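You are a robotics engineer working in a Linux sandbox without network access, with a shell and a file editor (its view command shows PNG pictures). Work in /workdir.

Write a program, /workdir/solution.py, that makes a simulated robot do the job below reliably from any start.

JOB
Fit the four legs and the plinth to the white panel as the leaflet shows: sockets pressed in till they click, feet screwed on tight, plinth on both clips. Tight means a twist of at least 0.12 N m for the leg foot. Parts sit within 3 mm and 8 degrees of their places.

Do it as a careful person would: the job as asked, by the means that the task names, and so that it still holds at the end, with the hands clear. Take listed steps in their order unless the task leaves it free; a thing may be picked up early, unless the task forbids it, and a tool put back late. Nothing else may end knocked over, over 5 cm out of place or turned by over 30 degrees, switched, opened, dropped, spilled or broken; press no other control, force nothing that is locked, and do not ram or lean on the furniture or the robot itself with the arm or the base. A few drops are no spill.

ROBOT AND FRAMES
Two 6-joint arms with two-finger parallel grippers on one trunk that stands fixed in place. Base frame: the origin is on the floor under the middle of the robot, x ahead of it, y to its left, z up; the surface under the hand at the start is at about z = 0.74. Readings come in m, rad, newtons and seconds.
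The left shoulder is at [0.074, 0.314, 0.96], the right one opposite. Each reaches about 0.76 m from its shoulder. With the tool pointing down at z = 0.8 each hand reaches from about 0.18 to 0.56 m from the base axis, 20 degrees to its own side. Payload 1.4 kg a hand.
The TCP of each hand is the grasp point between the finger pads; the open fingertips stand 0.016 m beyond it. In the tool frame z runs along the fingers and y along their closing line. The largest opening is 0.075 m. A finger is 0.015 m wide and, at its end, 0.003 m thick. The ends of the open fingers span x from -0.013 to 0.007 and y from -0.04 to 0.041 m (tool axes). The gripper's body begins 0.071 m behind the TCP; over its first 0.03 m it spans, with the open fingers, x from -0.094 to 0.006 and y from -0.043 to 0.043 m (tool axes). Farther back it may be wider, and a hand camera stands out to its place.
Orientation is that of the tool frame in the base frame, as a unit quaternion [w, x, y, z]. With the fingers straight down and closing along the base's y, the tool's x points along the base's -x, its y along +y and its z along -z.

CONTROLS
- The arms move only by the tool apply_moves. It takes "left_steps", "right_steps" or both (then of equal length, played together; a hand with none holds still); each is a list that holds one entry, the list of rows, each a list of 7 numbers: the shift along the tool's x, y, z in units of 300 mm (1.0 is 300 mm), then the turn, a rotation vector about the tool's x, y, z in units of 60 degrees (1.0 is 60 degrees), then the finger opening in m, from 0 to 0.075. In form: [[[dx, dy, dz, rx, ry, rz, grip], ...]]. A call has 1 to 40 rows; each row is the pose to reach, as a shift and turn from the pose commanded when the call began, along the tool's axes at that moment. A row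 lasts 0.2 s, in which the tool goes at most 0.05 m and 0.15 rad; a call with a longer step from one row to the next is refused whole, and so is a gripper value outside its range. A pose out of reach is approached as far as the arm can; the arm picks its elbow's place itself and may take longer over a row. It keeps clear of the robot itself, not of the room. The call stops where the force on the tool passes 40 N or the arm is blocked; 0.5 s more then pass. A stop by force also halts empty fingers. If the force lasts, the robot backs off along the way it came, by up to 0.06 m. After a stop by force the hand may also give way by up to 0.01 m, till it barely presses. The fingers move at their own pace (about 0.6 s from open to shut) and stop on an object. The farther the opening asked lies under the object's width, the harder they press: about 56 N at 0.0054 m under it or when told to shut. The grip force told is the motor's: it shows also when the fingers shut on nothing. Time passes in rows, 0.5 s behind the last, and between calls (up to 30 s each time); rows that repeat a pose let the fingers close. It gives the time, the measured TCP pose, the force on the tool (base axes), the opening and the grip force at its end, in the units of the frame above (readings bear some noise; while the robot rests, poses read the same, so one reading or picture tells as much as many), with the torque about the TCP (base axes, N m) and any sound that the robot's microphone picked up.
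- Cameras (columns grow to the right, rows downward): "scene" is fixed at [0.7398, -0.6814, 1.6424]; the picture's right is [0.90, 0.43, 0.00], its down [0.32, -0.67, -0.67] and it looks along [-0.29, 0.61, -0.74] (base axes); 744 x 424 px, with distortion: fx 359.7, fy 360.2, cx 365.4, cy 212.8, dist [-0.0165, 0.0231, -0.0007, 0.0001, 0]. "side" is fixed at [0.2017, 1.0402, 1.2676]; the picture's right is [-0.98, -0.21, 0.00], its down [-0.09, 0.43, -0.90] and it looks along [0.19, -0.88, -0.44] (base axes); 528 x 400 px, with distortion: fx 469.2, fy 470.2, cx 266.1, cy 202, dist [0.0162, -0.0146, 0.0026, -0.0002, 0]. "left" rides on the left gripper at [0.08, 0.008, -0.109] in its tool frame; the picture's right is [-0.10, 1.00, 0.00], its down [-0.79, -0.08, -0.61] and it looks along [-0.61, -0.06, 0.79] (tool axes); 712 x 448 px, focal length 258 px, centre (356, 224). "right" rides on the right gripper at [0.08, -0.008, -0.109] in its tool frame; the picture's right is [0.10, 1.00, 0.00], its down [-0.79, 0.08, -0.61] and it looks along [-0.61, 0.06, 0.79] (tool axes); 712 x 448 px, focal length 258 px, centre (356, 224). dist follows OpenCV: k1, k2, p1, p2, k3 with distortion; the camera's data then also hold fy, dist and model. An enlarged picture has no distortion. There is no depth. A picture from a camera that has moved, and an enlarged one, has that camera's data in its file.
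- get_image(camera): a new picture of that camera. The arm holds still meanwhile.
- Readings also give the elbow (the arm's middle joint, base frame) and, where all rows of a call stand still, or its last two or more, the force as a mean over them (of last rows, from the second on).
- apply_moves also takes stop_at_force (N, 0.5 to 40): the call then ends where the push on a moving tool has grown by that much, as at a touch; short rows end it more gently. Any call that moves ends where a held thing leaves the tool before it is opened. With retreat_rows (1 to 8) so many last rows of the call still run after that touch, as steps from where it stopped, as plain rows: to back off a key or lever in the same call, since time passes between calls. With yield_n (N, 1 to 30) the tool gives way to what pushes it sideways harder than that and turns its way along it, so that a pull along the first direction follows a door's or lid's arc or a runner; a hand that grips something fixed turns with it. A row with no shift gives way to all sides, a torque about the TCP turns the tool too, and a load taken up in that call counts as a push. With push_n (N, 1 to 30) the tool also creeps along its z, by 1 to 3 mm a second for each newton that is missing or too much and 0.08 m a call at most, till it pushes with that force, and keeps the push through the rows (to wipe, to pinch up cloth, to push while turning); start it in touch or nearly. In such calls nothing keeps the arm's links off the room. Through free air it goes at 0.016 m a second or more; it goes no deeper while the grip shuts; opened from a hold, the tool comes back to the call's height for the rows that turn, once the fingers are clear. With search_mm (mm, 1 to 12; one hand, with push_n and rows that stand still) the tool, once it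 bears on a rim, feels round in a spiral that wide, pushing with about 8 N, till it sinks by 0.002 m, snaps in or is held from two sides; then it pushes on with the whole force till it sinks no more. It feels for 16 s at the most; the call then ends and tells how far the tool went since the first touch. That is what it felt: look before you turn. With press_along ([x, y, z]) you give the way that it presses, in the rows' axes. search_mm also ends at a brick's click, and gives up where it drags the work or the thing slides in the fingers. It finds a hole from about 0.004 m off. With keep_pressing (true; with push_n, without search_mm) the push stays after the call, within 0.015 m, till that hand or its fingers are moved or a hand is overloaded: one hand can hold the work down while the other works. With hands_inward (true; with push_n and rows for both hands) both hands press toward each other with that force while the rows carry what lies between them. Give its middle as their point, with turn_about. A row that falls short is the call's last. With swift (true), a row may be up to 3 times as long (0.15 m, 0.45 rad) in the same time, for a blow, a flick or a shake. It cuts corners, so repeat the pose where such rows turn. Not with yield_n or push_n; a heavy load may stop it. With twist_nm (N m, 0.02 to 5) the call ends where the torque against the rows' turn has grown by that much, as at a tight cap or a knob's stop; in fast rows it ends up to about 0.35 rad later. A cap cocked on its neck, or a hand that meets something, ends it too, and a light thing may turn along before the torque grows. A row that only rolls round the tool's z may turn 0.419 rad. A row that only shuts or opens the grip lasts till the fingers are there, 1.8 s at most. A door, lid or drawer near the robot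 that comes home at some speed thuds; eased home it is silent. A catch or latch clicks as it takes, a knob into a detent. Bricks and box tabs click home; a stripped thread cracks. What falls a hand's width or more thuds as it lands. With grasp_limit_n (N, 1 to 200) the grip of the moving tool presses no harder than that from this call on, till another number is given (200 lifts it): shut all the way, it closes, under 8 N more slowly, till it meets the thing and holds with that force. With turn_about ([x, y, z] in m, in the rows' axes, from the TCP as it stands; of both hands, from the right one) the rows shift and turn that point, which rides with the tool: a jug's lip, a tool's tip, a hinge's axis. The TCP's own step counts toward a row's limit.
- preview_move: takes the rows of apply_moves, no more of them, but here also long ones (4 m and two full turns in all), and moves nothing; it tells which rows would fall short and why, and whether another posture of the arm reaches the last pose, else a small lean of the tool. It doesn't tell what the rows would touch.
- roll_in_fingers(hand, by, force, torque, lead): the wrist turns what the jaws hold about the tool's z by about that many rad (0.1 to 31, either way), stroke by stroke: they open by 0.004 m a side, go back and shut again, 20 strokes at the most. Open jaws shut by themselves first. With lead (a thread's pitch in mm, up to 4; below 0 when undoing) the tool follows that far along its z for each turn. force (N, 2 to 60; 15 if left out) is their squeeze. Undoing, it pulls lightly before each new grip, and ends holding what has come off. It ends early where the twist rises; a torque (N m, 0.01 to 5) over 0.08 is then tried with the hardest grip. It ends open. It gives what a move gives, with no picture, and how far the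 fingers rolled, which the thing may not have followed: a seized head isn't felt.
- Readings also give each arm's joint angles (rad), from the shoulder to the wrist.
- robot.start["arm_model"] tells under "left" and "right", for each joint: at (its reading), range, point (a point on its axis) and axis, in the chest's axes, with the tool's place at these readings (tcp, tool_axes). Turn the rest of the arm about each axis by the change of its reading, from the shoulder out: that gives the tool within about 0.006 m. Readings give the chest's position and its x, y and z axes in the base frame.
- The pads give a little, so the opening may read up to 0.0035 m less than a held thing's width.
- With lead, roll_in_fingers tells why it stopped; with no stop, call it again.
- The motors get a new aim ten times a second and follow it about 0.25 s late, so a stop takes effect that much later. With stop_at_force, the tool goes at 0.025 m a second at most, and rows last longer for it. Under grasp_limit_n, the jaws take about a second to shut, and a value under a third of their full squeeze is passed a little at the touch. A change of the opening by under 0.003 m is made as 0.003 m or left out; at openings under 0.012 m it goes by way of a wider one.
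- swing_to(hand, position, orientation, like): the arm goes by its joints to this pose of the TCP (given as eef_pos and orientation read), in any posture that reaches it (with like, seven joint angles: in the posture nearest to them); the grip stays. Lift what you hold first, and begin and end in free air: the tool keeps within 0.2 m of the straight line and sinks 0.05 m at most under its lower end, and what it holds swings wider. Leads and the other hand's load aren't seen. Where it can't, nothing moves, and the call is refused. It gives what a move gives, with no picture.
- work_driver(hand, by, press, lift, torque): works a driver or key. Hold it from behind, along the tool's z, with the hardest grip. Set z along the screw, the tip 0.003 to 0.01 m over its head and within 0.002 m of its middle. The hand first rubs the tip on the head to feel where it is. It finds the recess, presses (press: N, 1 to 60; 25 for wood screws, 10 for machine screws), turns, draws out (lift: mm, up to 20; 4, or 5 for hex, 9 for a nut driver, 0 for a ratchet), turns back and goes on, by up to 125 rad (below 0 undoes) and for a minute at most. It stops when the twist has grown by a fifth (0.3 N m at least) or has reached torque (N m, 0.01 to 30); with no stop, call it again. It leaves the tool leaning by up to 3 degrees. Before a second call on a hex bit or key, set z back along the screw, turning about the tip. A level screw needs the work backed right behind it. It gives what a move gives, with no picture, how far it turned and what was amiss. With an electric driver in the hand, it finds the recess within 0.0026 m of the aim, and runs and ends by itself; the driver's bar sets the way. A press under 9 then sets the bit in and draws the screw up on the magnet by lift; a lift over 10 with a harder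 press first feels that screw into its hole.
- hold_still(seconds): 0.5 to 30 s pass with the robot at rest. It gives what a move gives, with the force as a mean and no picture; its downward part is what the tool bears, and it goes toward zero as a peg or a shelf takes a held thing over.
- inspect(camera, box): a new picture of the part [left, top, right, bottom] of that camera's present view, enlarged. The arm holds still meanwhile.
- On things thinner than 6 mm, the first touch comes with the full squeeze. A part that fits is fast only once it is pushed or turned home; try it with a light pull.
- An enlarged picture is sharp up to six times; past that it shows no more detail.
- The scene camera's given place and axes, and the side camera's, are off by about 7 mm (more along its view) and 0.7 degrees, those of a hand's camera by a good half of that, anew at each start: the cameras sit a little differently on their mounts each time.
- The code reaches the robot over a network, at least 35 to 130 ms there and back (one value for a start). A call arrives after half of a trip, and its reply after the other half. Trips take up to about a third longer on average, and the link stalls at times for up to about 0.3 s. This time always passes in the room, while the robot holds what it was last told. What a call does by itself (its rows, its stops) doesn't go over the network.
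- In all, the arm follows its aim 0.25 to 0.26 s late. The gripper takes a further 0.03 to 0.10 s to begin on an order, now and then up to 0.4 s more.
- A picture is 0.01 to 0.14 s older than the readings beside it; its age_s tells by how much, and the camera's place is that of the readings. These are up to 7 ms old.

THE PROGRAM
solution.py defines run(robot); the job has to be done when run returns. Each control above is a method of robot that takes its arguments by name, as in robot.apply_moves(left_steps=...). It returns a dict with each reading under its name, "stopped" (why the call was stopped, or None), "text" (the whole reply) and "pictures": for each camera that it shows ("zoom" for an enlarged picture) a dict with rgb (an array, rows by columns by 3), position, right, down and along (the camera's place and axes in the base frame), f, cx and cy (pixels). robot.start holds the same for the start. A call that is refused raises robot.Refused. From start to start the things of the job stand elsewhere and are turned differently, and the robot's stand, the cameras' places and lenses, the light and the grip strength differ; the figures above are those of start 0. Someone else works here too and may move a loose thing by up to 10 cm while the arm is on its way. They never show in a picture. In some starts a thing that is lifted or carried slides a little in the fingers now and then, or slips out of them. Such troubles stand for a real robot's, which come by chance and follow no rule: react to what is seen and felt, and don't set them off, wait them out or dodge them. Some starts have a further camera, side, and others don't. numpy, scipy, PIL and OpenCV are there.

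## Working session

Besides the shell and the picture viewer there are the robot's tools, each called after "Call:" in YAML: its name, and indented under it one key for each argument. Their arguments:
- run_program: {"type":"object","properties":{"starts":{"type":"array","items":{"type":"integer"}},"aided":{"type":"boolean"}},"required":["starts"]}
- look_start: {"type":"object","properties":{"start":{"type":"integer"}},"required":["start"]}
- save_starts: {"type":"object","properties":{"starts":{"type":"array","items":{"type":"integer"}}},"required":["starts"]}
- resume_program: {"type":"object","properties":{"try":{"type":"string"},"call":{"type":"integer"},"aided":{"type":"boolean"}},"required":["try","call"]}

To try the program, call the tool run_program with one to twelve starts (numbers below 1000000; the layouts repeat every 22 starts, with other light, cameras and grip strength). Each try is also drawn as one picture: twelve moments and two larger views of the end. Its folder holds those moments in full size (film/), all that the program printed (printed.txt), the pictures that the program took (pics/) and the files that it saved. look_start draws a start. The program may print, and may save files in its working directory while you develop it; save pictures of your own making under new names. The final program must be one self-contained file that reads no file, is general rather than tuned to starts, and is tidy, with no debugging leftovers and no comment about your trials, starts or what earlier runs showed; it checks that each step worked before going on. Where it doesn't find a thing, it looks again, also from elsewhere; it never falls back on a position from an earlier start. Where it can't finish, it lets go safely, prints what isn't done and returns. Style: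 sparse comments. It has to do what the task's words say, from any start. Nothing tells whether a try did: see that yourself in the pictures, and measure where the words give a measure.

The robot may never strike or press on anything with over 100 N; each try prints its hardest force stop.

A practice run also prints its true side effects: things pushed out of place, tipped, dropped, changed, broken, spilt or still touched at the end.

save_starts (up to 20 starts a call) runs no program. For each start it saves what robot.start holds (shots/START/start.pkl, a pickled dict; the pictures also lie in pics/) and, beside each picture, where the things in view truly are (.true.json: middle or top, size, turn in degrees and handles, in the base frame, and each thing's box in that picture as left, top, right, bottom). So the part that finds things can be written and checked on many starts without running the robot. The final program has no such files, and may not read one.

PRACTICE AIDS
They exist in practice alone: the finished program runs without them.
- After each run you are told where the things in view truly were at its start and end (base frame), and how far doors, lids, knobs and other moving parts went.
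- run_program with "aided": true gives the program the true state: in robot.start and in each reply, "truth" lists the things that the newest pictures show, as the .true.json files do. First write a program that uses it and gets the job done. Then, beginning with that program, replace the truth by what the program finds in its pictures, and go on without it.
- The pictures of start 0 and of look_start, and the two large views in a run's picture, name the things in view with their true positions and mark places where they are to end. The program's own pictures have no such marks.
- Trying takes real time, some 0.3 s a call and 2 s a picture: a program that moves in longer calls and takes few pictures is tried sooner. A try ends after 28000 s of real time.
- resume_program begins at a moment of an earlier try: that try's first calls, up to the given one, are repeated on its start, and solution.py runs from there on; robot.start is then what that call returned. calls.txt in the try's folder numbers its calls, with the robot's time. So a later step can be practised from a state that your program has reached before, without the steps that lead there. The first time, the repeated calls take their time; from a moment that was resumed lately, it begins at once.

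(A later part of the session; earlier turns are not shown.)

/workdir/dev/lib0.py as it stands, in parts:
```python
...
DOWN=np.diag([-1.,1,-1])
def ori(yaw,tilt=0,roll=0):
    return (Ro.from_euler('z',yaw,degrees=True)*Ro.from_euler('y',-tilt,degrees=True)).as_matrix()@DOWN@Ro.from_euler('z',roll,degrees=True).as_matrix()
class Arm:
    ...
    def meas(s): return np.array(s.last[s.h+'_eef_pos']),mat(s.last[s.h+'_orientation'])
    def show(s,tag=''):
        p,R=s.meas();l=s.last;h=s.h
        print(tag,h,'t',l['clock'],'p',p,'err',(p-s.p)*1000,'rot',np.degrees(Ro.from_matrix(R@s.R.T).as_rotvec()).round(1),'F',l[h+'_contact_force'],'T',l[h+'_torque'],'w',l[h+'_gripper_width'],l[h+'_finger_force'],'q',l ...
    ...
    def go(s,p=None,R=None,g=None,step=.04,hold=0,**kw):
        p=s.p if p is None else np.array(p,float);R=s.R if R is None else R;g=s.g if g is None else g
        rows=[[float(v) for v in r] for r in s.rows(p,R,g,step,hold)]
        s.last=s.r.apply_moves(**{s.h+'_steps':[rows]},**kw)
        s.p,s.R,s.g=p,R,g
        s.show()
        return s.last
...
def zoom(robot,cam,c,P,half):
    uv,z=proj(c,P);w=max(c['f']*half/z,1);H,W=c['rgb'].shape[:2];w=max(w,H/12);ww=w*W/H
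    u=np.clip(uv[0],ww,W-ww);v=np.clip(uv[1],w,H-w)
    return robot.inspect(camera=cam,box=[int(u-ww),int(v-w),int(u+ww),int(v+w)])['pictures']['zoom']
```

Call:
run_program:
  starts: [1]
  aided: true

```text
start 1: the program ran to its end; ended at 11 s after 11 calls; force stops 0; side effects: none; picture: runs/005_start1/film.png
truly, at the start (base frame, m): leg tube middle [0.667, 0.413, 0.803], turned 178.0 degrees; leg tube middle [0.611, 0.154, 0.803], turned -30.0 degrees; leg tube middle [0.643, 0.348, 0.803], turned 94.0 degrees; leg tube middle [0.519, 0.331, 0.803], turned -145.0 degrees; plinth clip middle [0.625, 0.254, 0.748], turned -110.0 degrees; plinth clip middle [0.535, 0.209, 0.748], turned -44.0 degrees; plinth board middle [0.51, -0.488, 0.82], turned 167.0 degrees; leg socket middle [0.313, 0.493, 0.76], turned -49.0 degrees; leg socket middle [0.311, 0.159, 0.761], turned 77.0 degrees; leg socket middle [0.435, 0.326, 0.76], turned -115.0 degrees; leg socket middle [0.484, 0.46, 0.76], turned 118.0 degrees; leg foot middle [0.413, -0.302, 0.768], turned -88.0 degrees; leg foot middle [0.32, -0.303, 0.762], turned 169.0 degrees; leg foot middle [0.612, -0.292, 0.762], turned 0.0 degrees; leg foot middle [0.504, -0.387, 0.768], turned -88.0 degrees; end unit floor middle [0.46, -0.05, 0.749], turned -90.0 degrees
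truly, at the end (base frame, m): leg tube middle [0.667, 0.413, 0.803], turned 178.0 degrees; leg tube middle [0.611, 0.154, 0.803], turned -30.0 degrees; leg tube middle [0.643, 0.348, 0.803], turned 94.0 degrees; leg tube middle [0.519, 0.331, 0.803], turned -145.0 degrees; plinth clip middle [0.625, 0.254, 0.748], turned -110.0 degrees; plinth clip middle [0.535, 0.209, 0.748], turned -44.0 degrees; plinth board middle [0.51, -0.488, 0.82], turned 167.0 degrees; leg socket middle [0.313, 0.493, 0.76], turned -49.0 degrees; leg socket middle [0.311, 0.159, 0.761], turned 77.0 degrees; leg socket middle [0.435, 0.326, 0.76], turned -115.0 degrees; leg socket middle [0.484, 0.46, 0.76], turned 118.0 degrees; leg foot middle [0.413, -0.302, 0.768], turned -88.0 degrees; leg foot middle [0.32, -0.303, 0.762], turned 169.0 degrees; leg foot middle [0.612, -0.292, 0.762], turned 0.0 degrees; leg foot middle [0.504, -0.387, 0.768], turned -88.0 degrees; foot block middle [0.459, -0.344, 0.752], turned -88.0 degrees
 right t 2.3 p [ 0.2965 -0.3492  0.9996] err [-3.5  0.8 -0.4] rot [-0.7  0.7 -0.3] F [0.1, 1.4, 0.1] T [-0.05, 0.11, -0.12] w 0.0751 0.1 q [-0.168, 0.059, 0.0, 1.689, 1.403, 1.585, -0.162] None
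 left t 4.0 p [0.345  0.3201 1.0282] err [ -5.   20.1 -11.8] rot [ 0.3 -2.4 -0.1] F [-4.8, -0.3, -4.9] T [0.0, -0.24, -0.04] w 0.0751 0.0 q [-0.061, 0.201, 0.0, 1.405, 1.494, 1.573, -0.061] None
 left t 6.2 p [0.6052 0.1717 1.0338] err [-14.8  21.7  -6.2] rot [ 0.  -0.  -0.4] F [-13.5, 5.2, -5.6] T [-0.01, 0.02, -0.1] w 0.0751 0.0 q [0.272, 0.654, 0.0, 0.89, 0.826, 1.759, 0.188] None
 left t 8.5 p [0.349  0.3207 1.0255] err [ -1.   20.7 -14.5] rot [ 0.5 -1.9  0.2] F [1.7, -0.3, 0.3] T [-0.05, -0.24, -0.03] w 0.0751 0.0 q [-0.059, 0.222, 0.0, 1.391, 1.494, 1.578, -0.056] None
 right t 11.2 p [ 0.4163 -0.3603  0.9503] err [-3.7 -0.3  0.3] rot [0.5 0.3 0.1] F [-7.5, 0.2, -3.6] T [0.0, 0.01, 0.08] w 0.0751 0.0 q [-0.171, 0.325, 0.0, 1.543, 1.19, 1.808, 1.213] None
```

```bash
cd /workdir; ls runs/005_start1/pics; python3 -c "
import cv2,numpy as np
p='runs/005_start1/pics/'
a=cv2.imread(p+'005_zoom.png')[::-1,::-1]
b=[cv2.resize(cv2.imread(p+n)[::-1,::-1],(712,448)) for n in ['009_zoom.png','010_zoom.png','011_zoom.png']]
cv2.imwrite('/tmp/a.png',np.vstack([np.hstack([cv2.resize(a,(712,448)),b[0]]),np.hstack(b[1:])]))"
```

```text
000_left.json
000_left.png
000_right.json
000_right.png
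000_scene.json
000_scene.png
000_side.json
000_side.png
005_left.json
005_left.png
006_zoom.json
006_zoom.png
010_right.json
010_right.png
011_zoom.json
011_zoom.png
012_zoom.json
012_zoom.png
013_zoom.json
013_zoom.png[ WARN:0@0.007] global loadsave.cpp:275 findDecoder imread_('runs/005_start1/pics/005_zoom.png'): can't open/read file: check file path/integrity
Traceback (most recent call last):
  File "<string>", line 4, in <module>
    a=cv2.imread(p+'005_zoom.png')[::-1,::-1]
      ~~~~~~~~~~~~~~~~~~~~~~~~~~~~^^^^^^^^^^^
TypeError: 'NoneType' object is not subscriptable
```

View /tmp/a.png

```text
The path /tmp/a.png does not exist. Please provide a valid path.
```

```bash
cd /workdir; cat > dev/mont.py <<'E'
import sys,cv2,numpy as np
# usage: mont.py cols width [flip] files...
cols=int(sys.argv[1]);w=int(sys.argv[2]);fs=sys.argv[3:];flip=False
if fs[0]=='flip': flip=True;fs=fs[1:]
ims=[]
for f in fs:
    a=cv2.imread(f)
    if flip:a=a[::-1,::-1]
    a=cv2.resize(a,(w,int(w*448/712)),interpolation=cv2.INTER_AREA if a.shape[1]>w else cv2.INTER_CUBIC).copy()
    cv2.putText(a,f.split('/')[-1][:-4],(3,14),0,.45,(0,255,255),1);ims.append(a)
while len(ims)%cols: ims.append(ims[0]*0)
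cv2.imwrite('/tmp/a.png',np.vstack([np.hstack(ims[i:i+cols]) for i in range(0,len(ims),cols)]))
E
python3 dev/mont.py 2 712 flip runs/005_start1/pics/0*zoom.png
```

```text
(no output)
```

View /tmp/a.png

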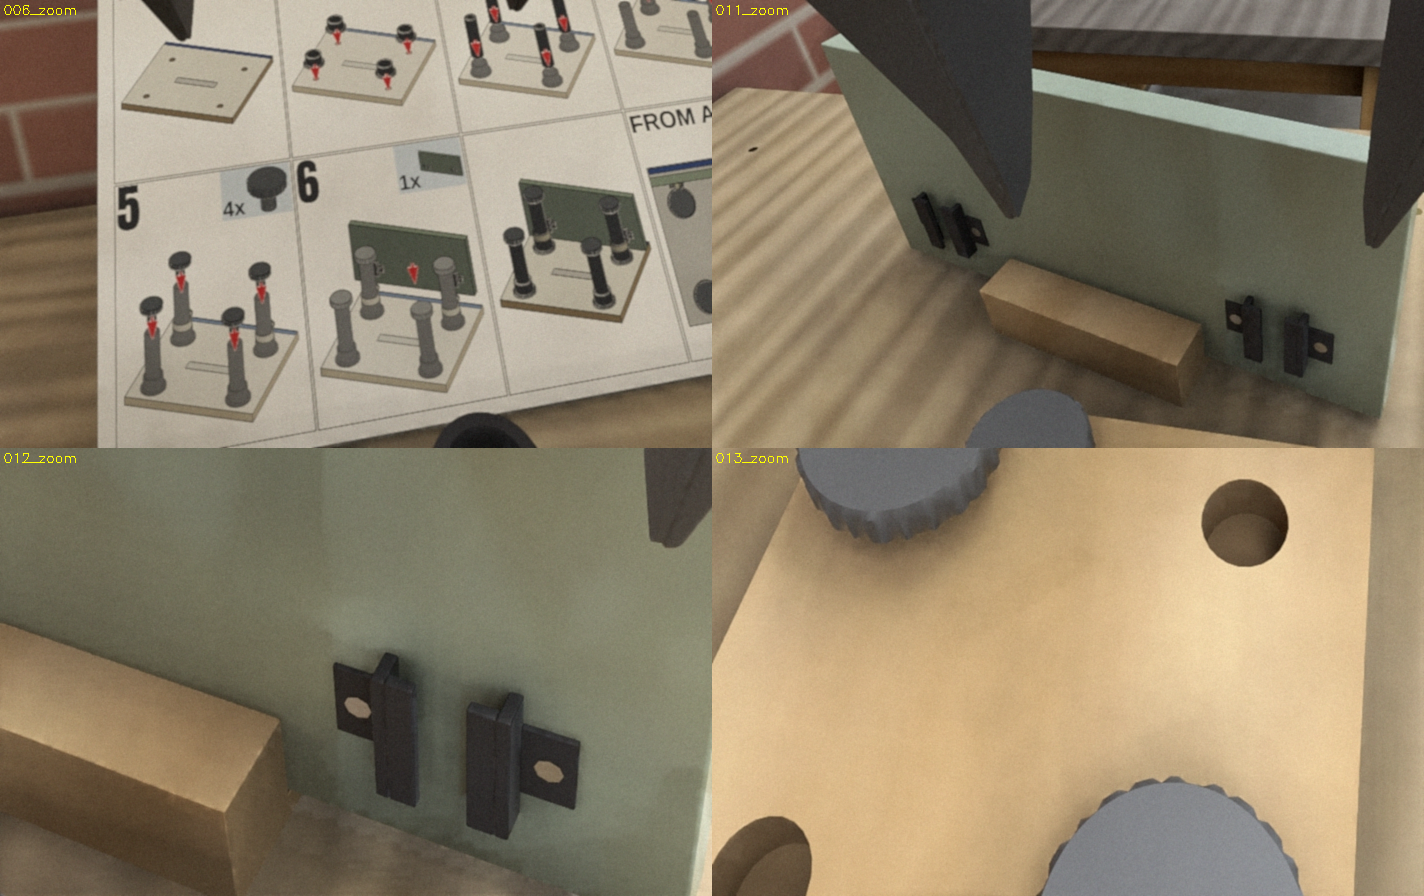

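```bash
cd /workdir; cat dev/lib0.py > solution.py; cat >> solution.py <<'E'
def run(robot):
    L=Arm(robot,'left');Rr=Arm(robot,'right')
    c=robot.start['pictures']['side']
    for P in [[.301,.207,.761],[.531,.469,.76],[.411,.453,.85],[.629,.412,.748],[.666,-.222,.762],[.570,-.312,.758]]:
        zoom(robot,'side',c,P,0.03)
    Rr.go([0.3,-0.35,1.0],ori(0))
    L.go([0.4,0.3,0.99],ori(0))
    L.go([0.60,0.35,0.95],ori(0,38))
    L.go([0.62,0.40,0.93],ori(10,-0+30))
    L.go([0.45,0.35,0.98],ori(0,0))
    L.go([0.50,0.30,0.95],ori(0,-10,0))
    c=robot.get_image(camera='left')['pictures']['left']
    for P in [[.545,.188,.748],[.556,.273,.77],[.435,.36,.866]]:
        zoom(robot,'left',c,P,0.03)
    Rr.go([0.42,-0.42,1.0],ori(0,-20))
    c=robot.get_image(camera='right')['pictures']['right']
    zoom(robot,'right',c,[0.40,-0.44,0.79],0.03)
E
```

```text
(no output)
```

Call:
run_program:
  starts: [8]
  aided: true

```text
start 8: the program ran to its end; ended at 11 s after 19 calls; force stops 0; side effects: none; picture: runs/006_start8/film.png
truly, at the start (base frame, m): leg tube middle [0.435, 0.36, 0.803], turned -158.0 degrees; leg tube middle [0.411, 0.453, 0.803], turned -90.0 degrees; leg tube middle [0.629, 0.066, 0.803], turned 5.0 degrees; leg tube middle [0.628, 0.243, 0.803], turned 64.0 degrees; plinth clip middle [0.629, 0.412, 0.748], turned -169.0 degrees; plinth clip middle [0.545, 0.188, 0.748], turned 114.0 degrees; plinth board middle [0.502, -0.448, 0.82], turned -179.0 degrees; leg socket middle [0.335, 0.315, 0.761], turned -131.0 degrees; leg socket middle [0.301, 0.207, 0.761], turned 61.0 degrees; leg socket middle [0.531, 0.469, 0.76], turned -64.0 degrees; leg socket middle [0.556, 0.273, 0.76], turned 4.0 degrees;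 leg foot middle [0.421, -0.275, 0.768], turned -89.0 degrees; leg foot middle [0.333, -0.263, 0.762], turned 135.0 degrees; leg foot middle [0.57, -0.312, 0.758], turned 88.0 degrees; leg foot middle [0.666, -0.222, 0.762], turned -4.0 degrees; end unit floor middle [0.46, -0.05, 0.749], turned -90.0 degrees
truly, at the end (base frame, m): leg tube middle [0.435, 0.36, 0.803], turned -158.0 degrees; leg tube middle [0.411, 0.453, 0.803], turned -90.0 degrees; leg tube middle [0.629, 0.066, 0.803], turned 5.0 degrees; leg tube middle [0.628, 0.243, 0.803], turned 64.0 degrees; plinth clip middle [0.629, 0.412, 0.748], turned -169.0 degrees; plinth clip middle [0.545, 0.188, 0.748], turned 114.0 degrees; plinth board middle [0.502, -0.448, 0.82], turned -179.0 degrees; leg socket middle [0.335, 0.315, 0.761], turned -131.0 degrees; leg socket middle [0.301, 0.207, 0.761], turned 61.0 degrees; leg socket middle [0.531, 0.469, 0.76], turned -64.0 degrees; leg socket middle [0.556, 0.273, 0.76], turned 4.0 degrees; leg foot middle [0.421, -0.275, 0.768], turned -89.0 degrees; leg foot middle [0.333, -0.263, 0.762], turned 135.0 degrees; leg foot middle [0.57, -0.312, 0.758], turned 88.0 degrees; leg foot middle [0.666, -0.222, 0.762], turned -4.0 degrees; socket block middle [0.398, 0.223, 0.749], turned -92.0 degrees
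 right t 2.4 p [ 0.2979 -0.3505  0.9943] err [-2.1 -0.5 -5.7] rot [-0.6  0.8 -0.2] F [0.9, 1.6, 0.0] T [-0.08, 0.01, -0.11] w 0.075 0.0 q [-0.171, 0.065, 0.0, 1.703, 1.384, 1.585, -0.166] None
 left t 4.0 p [0.3967 0.2991 0.9907] err [-3.3 -0.9  0.7] rot [ 0.5 -0.5  0.1] F [-8.4, -0.7, -4.4] T [0.09, -0.08, 0.07] w 0.075 0.0 q [0.005, 0.424, 0.0, 1.265, 1.445, 1.58, 0.009] None
 left t 5.8 p [0.595  0.3484 0.9527] err [-5.  -1.6  2.7] rot [0.  0.6 0.3] F [-10.2, -3.0, -3.1] T [-0.02, 0.08, 0.13] w 0.075 0.1 q [-0.101, 0.621, 0.0, 1.208, 0.66, 1.511, -0.079] None
 left t 6.7 p [0.6217 0.3966 0.9357] err [ 1.7 -3.4  5.7] rot [ 0.1 -1.4 -0.9] F [-14.8, -3.2, -4.8] T [0.04, -0.14, -0.08] w 0.075 0.0 q [-0.173, 0.955, 0.0, 0.653, 0.988, 1.56, -0.01] None
 left t 8.3 p [0.4646 0.3545 0.9712] err [14.6  4.5 -8.8] rot [ 0.  -2.9  0.9] F [11.4, 2.4, 3.9] T [0.0, -0.26, 0.01] w 0.075 0.1 q [-0.124, 0.717, 0.0, 0.878, 1.497, 1.566, -0.108] None
 left t 9.1 p [0.4632 0.3514 0.9696] err [-36.8  51.4  19.6] rot [  0.  -12.5   0.5] F [-1.9, 1.0, -2.4] T [0.0, -0.24, -0.04] w 0.075 0.2 q [-0.117, 0.714, 0.0, 0.888, 1.496, 1.566, -0.108] None
 right t 10.5 p [ 0.3386 -0.3707  0.9971] err [-81.4  49.3  -2.9] rot [  0.2 -13.7  -0.4] F [-5.9, 1.6, -3.3] T [0.01, -0.04, -0.04] w 0.075 0.0 q [-0.208, 0.326, 0.0, 1.4, 1.524, 1.59, -0.201] None
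```

```bash
cd /workdir; ls runs/006_start8/pics/*.png; python3 dev/mont.py 3 600 runs/006_start8/pics/0*zoom.png runs/006_start8/pics/01*t.png
```

```text
runs/006_start8/pics/000_left.png
runs/006_start8/pics/000_right.png
runs/006_start8/pics/000_scene.png
runs/006_start8/pics/000_side.png
runs/006_start8/pics/001_zoom.png
runs/006_start8/pics/002_zoom.png
runs/006_start8/pics/003_zoom.png
runs/006_start8/pics/004_zoom.png
runs/006_start8/pics/005_zoom.png
runs/006_start8/pics/006_zoom.png
runs/006_start8/pics/014_left.png
runs/006_start8/pics/015_zoom.png
runs/006_start8/pics/016_zoom.png
runs/006_start8/pics/017_zoom.png
runs/006_start8/pics/019_right.png
runs/006_start8/pics/020_zoom.png
```

View /tmp/a.png

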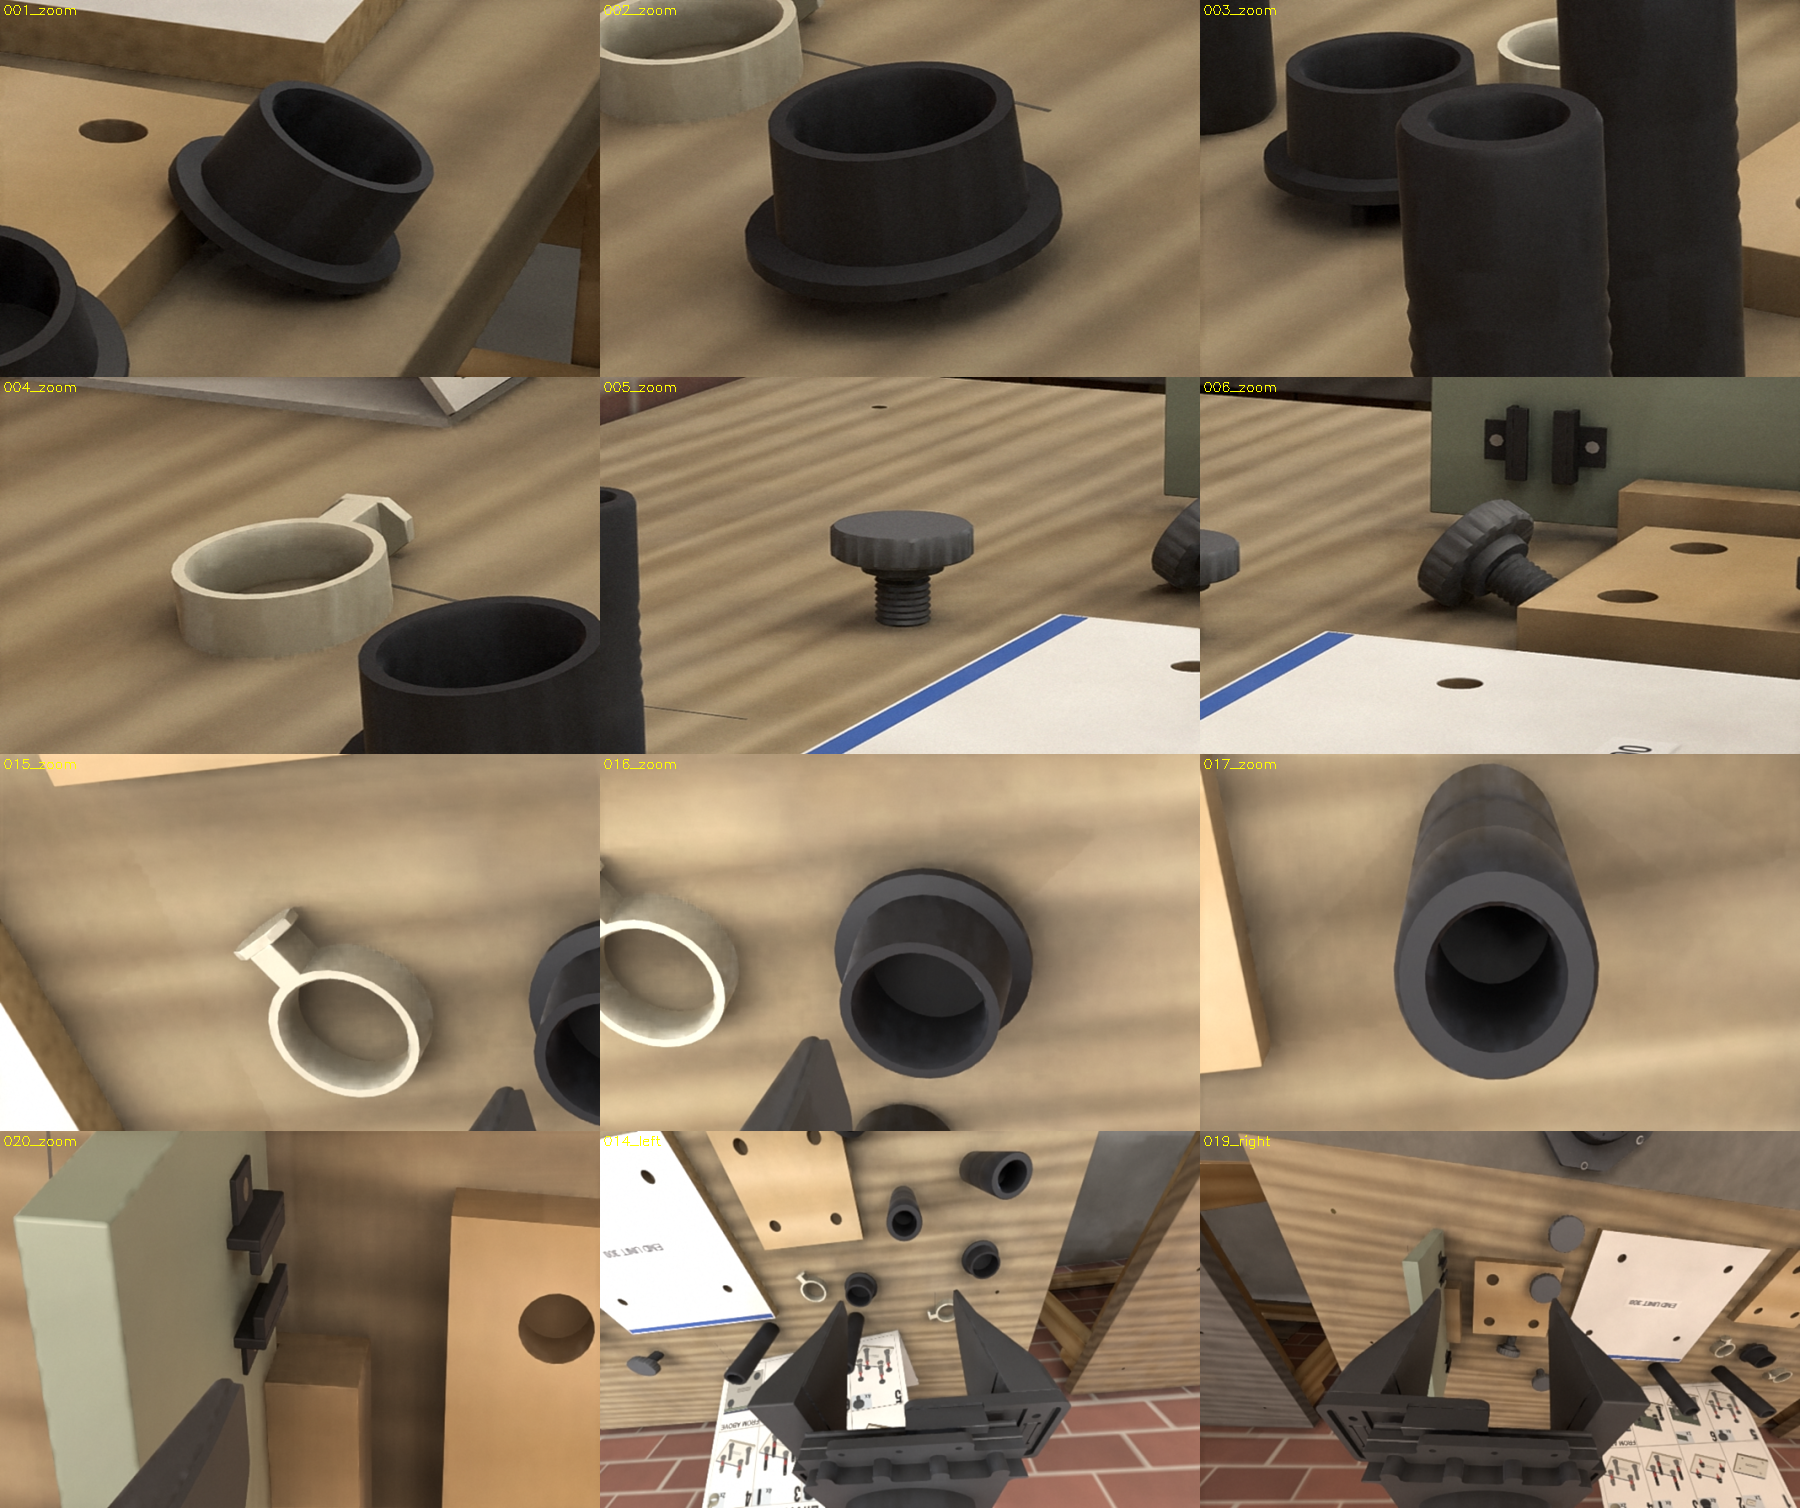

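```bash
cd /workdir; cat >> dev/lib0.py <<'E'
def Rx(a): c,s=np.cos(a),np.sin(a);return np.array([[1,0,0],[0,c,-s],[0,s,c]])
def Ry(a): c,s=np.cos(a),np.sin(a);return np.array([[c,0,s],[0,1,0],[-s,0,c]])
def Rz(a): c,s=np.cos(a),np.sin(a);return np.array([[c,-s,0],[s,c,0],[0,0,1]])
TIP=np.array([.044,0,.1663])
def canon(h,q):
    s=1 if h=='left' else -1
    return np.array([-s*q[0],q[1],q[3]-np.pi/2,q[4]-np.pi/2,s*(q[5]-np.pi/2),s*q[6]])
def base(h): return np.array([.06,.3 if h=='left' else -.3,.96])
def fk(h,a):
    R1=Rz(a[0]);ph=a[1]+a[2]+a[3]
    R=R1@Ry(ph)@Rx(a[4])@Rz(a[5])@DOWN
    return base(h)+R1@(np.array([.02,0,0])+Ry(a[1])@[0,0,.264]+Ry(a[1]+a[2])@[.245,0,.06]+Ry(ph)@[0,0,-.074])+R@TIP,R
def ik(h,p,R):
    W=p-R@TIP-base(h);a1=np.arctan2(W[1],W[0]);M=Rz(-a1)@R@DOWN
    ph=np.arctan2(M[0,2],M[2,2]);a5=np.arcsin(-M[1,2]);a6=np.arctan2(M[1,0],M[1,1])
    x=np.hypot(W[0],W[1])-.02+.074*np.sin(ph);z=W[2]+.074*np.cos(ph)
    l1,l2=.264,np.hypot(.245,.06);c=(x*x+z*z-l1*l1-l2*l2)/(2*l1*l2)
    if abs(c)>1: return None
    e=np.arccos(c);a2=np.arctan2(x,z)-np.arctan2(l2*np.sin(e),l1+l2*c);a3=e-np.arctan2(.245,.06)
    return np.array([a1,a2,a3,ph-a2-a3,a5,a6])
E
cat dev/lib0.py > solution.py; cat >> solution.py <<'E'
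def run(robot):
    L=Arm(robot,'left');Rr=Arm(robot,'right')
    Rr.go([0.3,-0.4,1.0],ori(0))
    L.show=lambda *a:None
    def rep(tag):
        p,R=L.meas();a=canon('left',L.last['left_joint angles']);c=ik('left',L.p,L.R)
        print(tag,'t %.1f'%L.last['clock'],'err',((p-L.p)*1000).round(1),'dq',((a-c)*1000).round(0),'q',(a*1000).round(0),L.last['left_contact_force'])
    L.go([0.40,0.15,0.97],ori(-25,15));rep('a')
    L.go([0.46,0.0,0.88],ori(-35,20));rep('b')
    for i in range(3): L.go(hold=2);rep('hold')
    L.last=robot.hold_still(seconds=3);rep('still')
    for ax in range(3):
        for sg in [1,-1]:
            for i in range(5):
                d=np.zeros(3);d[ax]=sg*.0015
                L.go(L.p+d);rep(f'{ax} {sg}')
    for i in range(4):
        L.go(L.p+[0,0,.03]);rep('up');L.go(L.p-[0,0,.03]);rep('down')
E
```

```text
(no output)
```

Call:
run_program:
  starts: [2]

```text
start 2: the program ran to its end; ended at 43 s after 45 calls; force stops 0; side effects: none; picture: runs/007_start2/film.png
truly, at the start (base frame, m): leg tube middle [0.3, 0.429, 0.803], turned -15.0 degrees; leg tube middle [0.439, 0.523, 0.803], turned 159.0 degrees; leg tube middle [0.582, 0.303, 0.803], turned 83.0 degrees; leg tube middle [0.588, 0.471, 0.803], turned 169.0 degrees; plinth clip middle [0.506, 0.33, 0.748], turned 109.0 degrees; plinth clip middle [0.528, 0.224, 0.748], turned -166.0 degrees; plinth board middle [0.455, -0.43, 0.82], turned -172.0 degrees; leg socket middle [0.236, 0.325, 0.76], turned -127.0 degrees; leg socket middle [0.246, 0.232, 0.76], turned -71.0 degrees; leg socket middle [0.486, 0.416, 0.76], turned 25.0 degrees; leg socket middle [0.406, 0.225, 0.767], turned -90.0 degrees; leg foot middle [0.359, -0.254, 0.768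], turned -84.0 degrees; leg foot middle [0.644, -0.254, 0.762], turned 115.0 degrees; leg foot middle [0.264, -0.205, 0.762], turned 110.0 degrees; leg foot middle [0.455, -0.332, 0.768], turned -84.0 degrees; end unit floor middle [0.41, 0.0, 0.749], turned -90.0 degrees
truly, at the end (base frame, m): leg tube middle [0.3, 0.429, 0.803], turned -15.0 degrees; leg tube middle [0.439, 0.523, 0.803], turned 159.0 degrees; leg tube middle [0.582, 0.303, 0.803], turned 83.0 degrees; leg tube middle [0.588, 0.471, 0.803], turned 169.0 degrees; plinth clip middle [0.506, 0.33, 0.748], turned 109.0 degrees; plinth clip middle [0.528, 0.224, 0.748], turned -166.0 degrees; plinth board middle [0.455, -0.43, 0.82], turned -172.0 degrees; leg socket middle [0.236, 0.325, 0.76], turned -127.0 degrees; leg socket middle [0.246, 0.232, 0.76], turned -71.0 degrees; leg socket middle [0.486, 0.416, 0.76], turned 25.0 degrees; leg socket middle [0.406, 0.225, 0.767], turned -90.0 degrees; leg foot middle [0.359, -0.254, 0.768], turned -84.0 degrees; leg foot middle [0.644, -0.254, 0.762], turned 115.0 degrees; leg foot middle [0.264, -0.205, 0.762], turned 110.0 degrees; leg foot middle [0.455, -0.332, 0.768], turned -84.0 degrees; end unit floor middle [0.41, 0.0, 0.749], turned -90.0 degrees
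q [-1. 12.  4.  3. -1.  1.] q [-641.  796. -437. -690.    9.   28.] [-1.1, 1.8, -1.6]
1 -1 t 28.1 err [-0.4  1.  -4.1] dq [ 1.  7.  2.  1. -3. -1.] q [-641.  796. -447. -688.    7.   28.] [-8.2, 6.2, -2.7]
1 -1 t 28.9 err [ 0.2  0.5 -2. ] dq [ 3.  3.  2. -2. -2. -4.] q [-642.  796. -454. -688.    9.   28.] [-4.1, 3.3, -1.5]
2 1 t 29.6 err [-0.1  0.3 -3. ] dq [ 3.  4.  4. -3. -2. -4.] q [-642.  796. -457. -684.    9.   28.] [-8.1, 7.4, -3.1]
2 1 t 30.4 err [ 0.1  0.9 -3.9] dq [ 3.  4.  9. -8. -2. -4.] q [-642.  796. -457. -683.    9.   28.] [-0.1, 1.4, -0.9]
2 1 t 31.2 err [-0.6  1.2 -5.3] dq [  3.   5.  14. -11.  -2.  -4.] q [-642.  796. -457. -681.    9.   28.] [-0.1, 0.2, -1.9]
2 1 t 31.9 err [-1.4  1.9 -7.1] dq [  3.   5.  19. -12.  -2.  -4.] q [-642.  796. -457. -676.    9.   28.] [-0.8, 1.9, -0.3]
2 1 t 32.7 err [-1.6  1.9 -7.5] dq [  3.   6.  17. -11.  -2.  -4.] q [-642.  796. -464. -669.    9.   28.] [-6.7, 5.9, -2.8]
2 -1 t 33.5 err [-1.5  1.9 -5.8] dq [ 3.  5. 13. -5. -2. -4.] q [-642.  796. -463. -669.    9.   28.] [-1.5, 1.4, -1.7]
2 -1 t 34.2 err [-1.7  1.6 -4.5] dq [ 1.  5.  7.  1. -2. -4.] q [-644.  796. -464. -669.    9.   28.] [-4.1, 4.1, -1.2]
2 -1 t 35.0 err [-1.4  1.9 -2.9] dq [ 3.  4.  2.  6. -2. -4.] q [-642.  796. -464. -669.    9.   28.] [-1.4, 1.0, -1.7]
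2 -1 t 35.8 err [-1.2  1.5 -1.3] dq [ 3.  4. -2. 11. -2. -4.] q [-642.  796. -463. -670.    9.   28.] [1.5, -0.8, 0.7]
2 -1 t 36.5 err [-1.   1.6  0. ] dq [ 3.  3. -8. 14. -2. -4.] q [-642.  796. -464. -672.    9.   28.] [-2.5, 1.5, -1.0]
up t 37.3 err [ 0.3  0.7 -4.3] dq [ 3. 11. -2.  0. -2. -4.] q [-642.  798. -567. -571.    9.   28.] [-8.1, 7.6, -3.6]
down t 38.1 err [0.8 0.7 0. ] dq [ 3.  3. -7.  5. -2. -4.] q [-642.  796. -463. -681.    9.   28.] [-1.2, -0.1, 0.5]
up t 38.8 err [-1.6  1.6 -8.4] dq [ 3.  9. 15. -9. -2. -2.] q [-642.  796. -550. -580.    9.   30.] [-7.1, 6.9, -3.9]
down t 39.6 err [ 3.7 -2.   6.5] dq [  3.   3. -29.  14.  -2.  -2.] q [-642.  796. -485. -672.    9.   30.] [5.1, -4.2, 2.4]
up t 40.4 err [-1.7  1.5 -6.8] dq [ 1.  9.  8.  0. -2. -2.] q [-644.  796. -557. -571.    9.   30.] [-7.4, 6.2, -3.2]
down t 41.1 err [ 2.1 -1.1  4.7] dq [  3.   3. -24.  16.  -2.  -2.] q [-642.  796. -480. -670.    9.   30.] [3.5, -3.6, 2.2]
up t 41.9 err [ 0.8  1.1 -3.1] dq [ 4. 11. -6.  4. -4. -4.] q [-641.  798. -571. -567.    7.   28.] [-10.3, 7.2, -3.8]
down t 42.7 err [3.3 0.6 6.2] dq [  6.   3. -29.  21.  -4.  -4.] q [-639.  796. -485. -665.    7.   28.] [0.8, -1.1, 3.5]
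```

```bash
cd /workdir; cat runs/007_start2/printed.txt
```

```text
 right t 2.2 p [ 0.3017 -0.4008  1.0008] err [ 1.7 -0.8  0.8] rot [-0.6 -0.5  0.1] F [-4.7, 2.7, -4.2] T [-0.08, -0.06, -0.06] w 0.0749 0.0 q [-0.335, 0.11, 0.0, 1.625, 1.396, 1.578, -0.337] None
a t 4.7 err [-0.6  4.1 -1.8] dq [ 10.  -5.  13.  -3.  -6. -13.] q [-405.  302.  -61. -498.  -12.  -33.] [2.9, -0.2, 0.9]
b t 6.3 err [-2.5  2.   2.7] dq [  1. -15.  16.  -0.  -2.  -4.] q [-644.  778. -440. -686.    9.   28.] [-10.3, 8.1, -2.1]
hold t 7.5 err [-2.5  1.8  2.8] dq [  1. -15.  16.  -0.  -4.  -4.] q [-644.  778. -440. -686.    7.   28.] [-6.2, 4.8, -0.2]
hold t 8.6 err [-2.4  1.7  2.9] dq [  1. -15.  14.  -0.  -4.  -4.] q [-644.  778. -442. -686.    7.   28.] [-5.5, 5.5, -0.9]
hold t 9.8 err [-2.4  1.6  2.9] dq [  1. -15.  14.  -0.  -4.  -4.] q [-644.  778. -442. -686.    7.   28.] [-5.5, 5.0, -1.2]
still t 13.4 err [-2.2  1.3  3. ] dq [  1. -15.  14.  -0.  -2.  -4.] q [-644.  778. -442. -686.    9.   28.] [-5.6, 4.6, 0.2]
0 1 t 14.1 err [-0.9 -0.1  3.7] dq [  1. -12.  10.  -2.  -4.  -2.] q [-642.  787. -457. -684.    7.   28.] [-11.5, 9.2, -2.0]
0 1 t 14.9 err [ 0.  -1.1  3.5] dq [-1. -9.  4. -4. -3. -0.] q [-642.  796. -473. -681.    7.   28.] [-7.9, 5.9, -1.6]
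0 1 t 15.7 err [-1.1 -2.   3.8] dq [ -3. -12.   8.  -5.  -2.   2.] q [-642.  799. -480. -677.    7.   28.] [-10.2, 8.0, -1.2]
0 1 t 16.4 err [-0.4 -1.3  4.4] dq [ -2. -11.   5.  -2.  -2.   3.] q [-639.  806. -494. -670.    7.   28.] [-7.3, 5.7, -1.7]
0 1 t 17.2 err [-0.7 -2.3  4.1] dq [-4. -8. -0.  0. -1.  5.] q [-639.  815. -510. -663.    7.   28.] [-6.5, 4.1, -1.7]
0 -1 t 18.0 err [ 0.7 -2.4  4.4] dq [ -2.  -4. -11.   5.  -2.   3.] q [-639.  813. -510. -663.    7.   28.] [2.5, -1.3, 1.6]
0 -1 t 18.8 err [ 2.2 -2.4  4.2] dq [  0.   4. -22.   9.  -2.   2.] q [-639.  815. -510. -663.    7.   28.] [-0.3, 0.4, 0.7]
0 -1 t 19.5 err [ 1.1 -1.   1. ] dq [ -0.   8. -21.  12.  -3.  -0.] q [-641.  813. -498. -665.    7.   28.] [3.5, -2.0, 2.2]
0 -1 t 20.3 err [ 0.  -0.5 -2.4] dq [  1.  14. -17.  13.  -2.  -2.] q [-642.  813. -484. -669.    9.   28.] [4.9, -3.5, 1.4]
0 -1 t 21.1 err [-0.9  0.4 -6.1] dq [  1.  20. -14.  12.  -2.  -4.] q [-644.  813. -470. -674.    9.   28.] [10.1, -6.0, 1.2]
1 1 t 21.9 err [-1.3  0.8 -8.2] dq [ 0. 21. -8.  8. -3. -1.] q [-642.  810. -457. -681.    7.   28.] [6.3, -3.8, -1.1]
1 1 t 22.7 err [-1.   0.1 -8. ] dq [  1.  26. -16.  12.  -3.   1.] q [-639.  810. -457. -681.    7.   28.] [5.8, -3.9, -0.5]
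1 1 t 23.5 err [-1.2 -1.2 -7.7] dq [ -2.  28. -20.  13.  -2.   3.] q [-639.  808. -454. -683.    7.   28.] [6.9, -5.0, -0.2]
1 1 t 24.2 err [-1.9 -1.3 -7. ] dq [ -4.  23. -16.  13.  -1.   6.] q [-639.  799. -442. -686.    7.   28.] [6.8, -4.5, 0.4]
1 1 t 25.0 err [-2.8 -2.2 -7.1] dq [ -7.  22. -16.  12.  -0.   6.] q [-639.  794. -435. -690.    7.   26.] [6.1, -6.3, 0.1]
1 -1 t 25.8 err [-2.7 -0.6 -7.3] dq [-2. 20. -9.  9. -1.  6.] q [-637.  796. -435. -690.    7.   28.] [3.5, -3.6, 0.7]
1 -1 t 26.6 err [-2.8  0.8 -7.4] dq [-2. 16. -1.  6. -2.  3.] q [-639.  796. -435. -690.    7.   28.] [0.1, 0.4, -2.0]
1 -1 t 27.3 err [-2.8  1.3 -7.2] dq [-1. 12.  4.  3. -1.  1.] q [-641.  796. -437. -690.    9.   28.] [-1.1, 1.8, -1.6]
1 -1 t 28.1 err [-0.4  1.  -4.1] dq [ 1.  7.  2.  1. -3. -1.] q [-641.  796. -447. -688.    7.   28.] [-8.2, 6.2, -2.7]
1 -1 t 28.9 err [ 0.2  0.5 -2. ] dq [ 3.  3.  2. -2. -2. -4.] q [-642.  796. -454. -688.    9.   28.] [-4.1, 3.3, -1.5]
2 1 t 29.6 err [-0.1  0.3 -3. ] dq [ 3.  4.  4. -3. -2. -4.] q [-642.  796. -457. -684.    9.   28.] [-8.1, 7.4, -3.1]
2 1 t 30.4 err [ 0.1  0.9 -3.9] dq [ 3.  4.  9. -8. -2. -4.] q [-642.  796. -457. -683.    9.   28.] [-0.1, 1.4, -0.9]
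2 1 t 31.2 err [-0.6  1.2 -5.3] dq [  3.   5.  14. -11.  -2.  -4.] q [-642.  796. -457. -681.    9.   28.] [-0.1, 0.2, -1.9]
2 1 t 31.9 err [-1.4  1.9 -7.1] dq [  3.   5.  19. -12.  -2.  -4.] q [-642.  796. -457. -676.    9.   28.] [-0.8, 1.9, -0.3]
2 1 t 32.7 err [-1.6  1.9 -7.5] dq [  3.   6.  17. -11.  -2.  -4.] q [-642.  796. -464. -669.    9.   28.] [-6.7, 5.9, -2.8]
2 -1 t 33.5 err [-1.5  1.9 -5.8] dq [ 3.  5. 13. -5. -2. -4.] q [-642.  796. -463. -669.    9.   28.] [-1.5, 1.4, -1.7]
2 -1 t 34.2 err [-1.7  1.6 -4.5] dq [ 1.  5.  7.  1. -2. -4.] q [-644.  796. -464. -669.    9.   28.] [-4.1, 4.1, -1.2]
2 -1 t 35.0 err [-1.4  1.9 -2.9] dq [ 3.  4.  2.  6. -2. -4.] q [-642.  796. -464. -669.    9.   28.] [-1.4, 1.0, -1.7]
2 -1 t 35.8 err [-1.2  1.5 -1.3] dq [ 3.  4. -2. 11. -2. -4.] q [-642.  796. -463. -670.    9.   28.] [1.5, -0.8, 0.7]
2 -1 t 36.5 err [-1.   1.6  0. ] dq [ 3.  3. -8. 14. -2. -4.] q [-642.  796. -464. -672.    9.   28.] [-2.5, 1.5, -1.0]
up t 37.3 err [ 0.3  0.7 -4.3] dq [ 3. 11. -2.  0. -2. -4.] q [-642.  798. -567. -571.    9.   28.] [-8.1, 7.6, -3.6]
down t 38.1 err [0.8 0.7 0. ] dq [ 3.  3. -7.  5. -2. -4.] q [-642.  796. -463. -681.    9.   28.] [-1.2, -0.1, 0.5]
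up t 38.8 err [-1.6  1.6 -8.4] dq [ 3.  9. 15. -9. -2. -2.] q [-642.  796. -550. -580.    9.   30.] [-7.1, 6.9, -3.9]
down t 39.6 err [ 3.7 -2.   6.5] dq [  3.   3. -29.  14.  -2.  -2.] q [-642.  796. -485. -672.    9.   30.] [5.1, -4.2, 2.4]
up t 40.4 err [-1.7  1.5 -6.8] dq [ 1.  9.  8.  0. -2. -2.] q [-644.  796. -557. -571.    9.   30.] [-7.4, 6.2, -3.2]
down t 41.1 err [ 2.1 -1.1  4.7] dq [  3.   3. -24.  16.  -2.  -2.] q [-642.  796. -480. -670.    9.   30.] [3.5, -3.6, 2.2]
up t 41.9 err [ 0.8  1.1 -3.1] dq [ 4. 11. -6.  4. -4. -4.] q [-641.  798. -571. -567.    7.   28.] [-10.3, 7.2, -3.8]
down t 42.7 err [3.3 0.6 6.2] dq [  6.   3. -29.  21.  -4.  -4.] q [-639.  796. -485. -665.    7.   28.] [0.8, -1.1, 3.5]
```

```bash
cd /workdir; cat >> dev/lib0.py <<'E'
LO=np.array([-2.4,-1.3,-1.1,-3.0,-1.4,-1.98]);HI=np.array([2.4,1.9,1.4,-.09,1.4,1.98])
def jmove(A,a,g=None):
    a0=ik(A.h,A.p,A.R);n=2
    while True:
        ps=[(A.p,A.R)]+[fk(A.h,a0+(a-a0)*k/n) for k in range(1,n+1)]
        if all(np.linalg.norm(u[0]-v[0])<.045 and np.linalg.norm(Ro.from_matrix(u[1].T@v[1]).as_rotvec())<.135 for u,v in zip(ps,ps[1:])):break
        n+=1
    g=A.g if g is None else g
    rows=[[float(v) for v in [*(A.R.T@(p-A.p)/.3),*(Ro.from_matrix(A.R.T@R).as_rotvec()/np.radians(60)),g]] for p,R in ps[1:]]
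    A.last=A.r.apply_moves(**{A.h+'_steps':[rows]});A.p,A.R=ps[-1];A.g=g
E
cat dev/lib0.py > solution.py; cat >> solution.py <<'E'
def run(robot):
    arms={h:Arm(robot,h) for h in ['left','right']}
    P=[np.array(t['centre']) for t in robot.start['truth'] if t['name']=='end unit floor'][0]
    park={h:ik(h,np.array([.3,s*.45,1.0]),ori(s*25,10)) for h,s in [('left',1),('right',-1)]}
    for h in arms: jmove(arms[h],park[h])
    rng=np.random.default_rng(1);log=[]
    for h,A in arms.items():
        k=0
        while k<24:
            a=rng.uniform(LO,HI);p,R=fk(h,a)
            cam=p+R@[.08,0,-.109];look=R@[-.25,0,.97]
            d=P-cam;dist=np.linalg.norm(d)
            if d@look/dist<.96 or not .22<dist<.6 or p[2]<.95 or cam[2]<.96 or p[0]>.62 or cam[0]<.2 or p[0]<.25 or abs(a[4])>.8: continue
            a0=ik(h,A.p,A.R)
            if min(fk(h,a0+(a-a0)*t)[0][2] for t in np.linspace(0,1,10))<.94: continue
            jmove(A,a);A.show(k);k+=1
            c=robot.get_image(camera=h)['pictures'][h]
            log.append(dict(h=h,cmd=a,prev=a0,r={k:v for k,v in A.last.items() if k not in('pictures','truth')},c=c,P=P))
        jmove(A,park[h])
    pickle.dump(log,open('log.pkl','wb'))
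E
```

```text
(no output)
```

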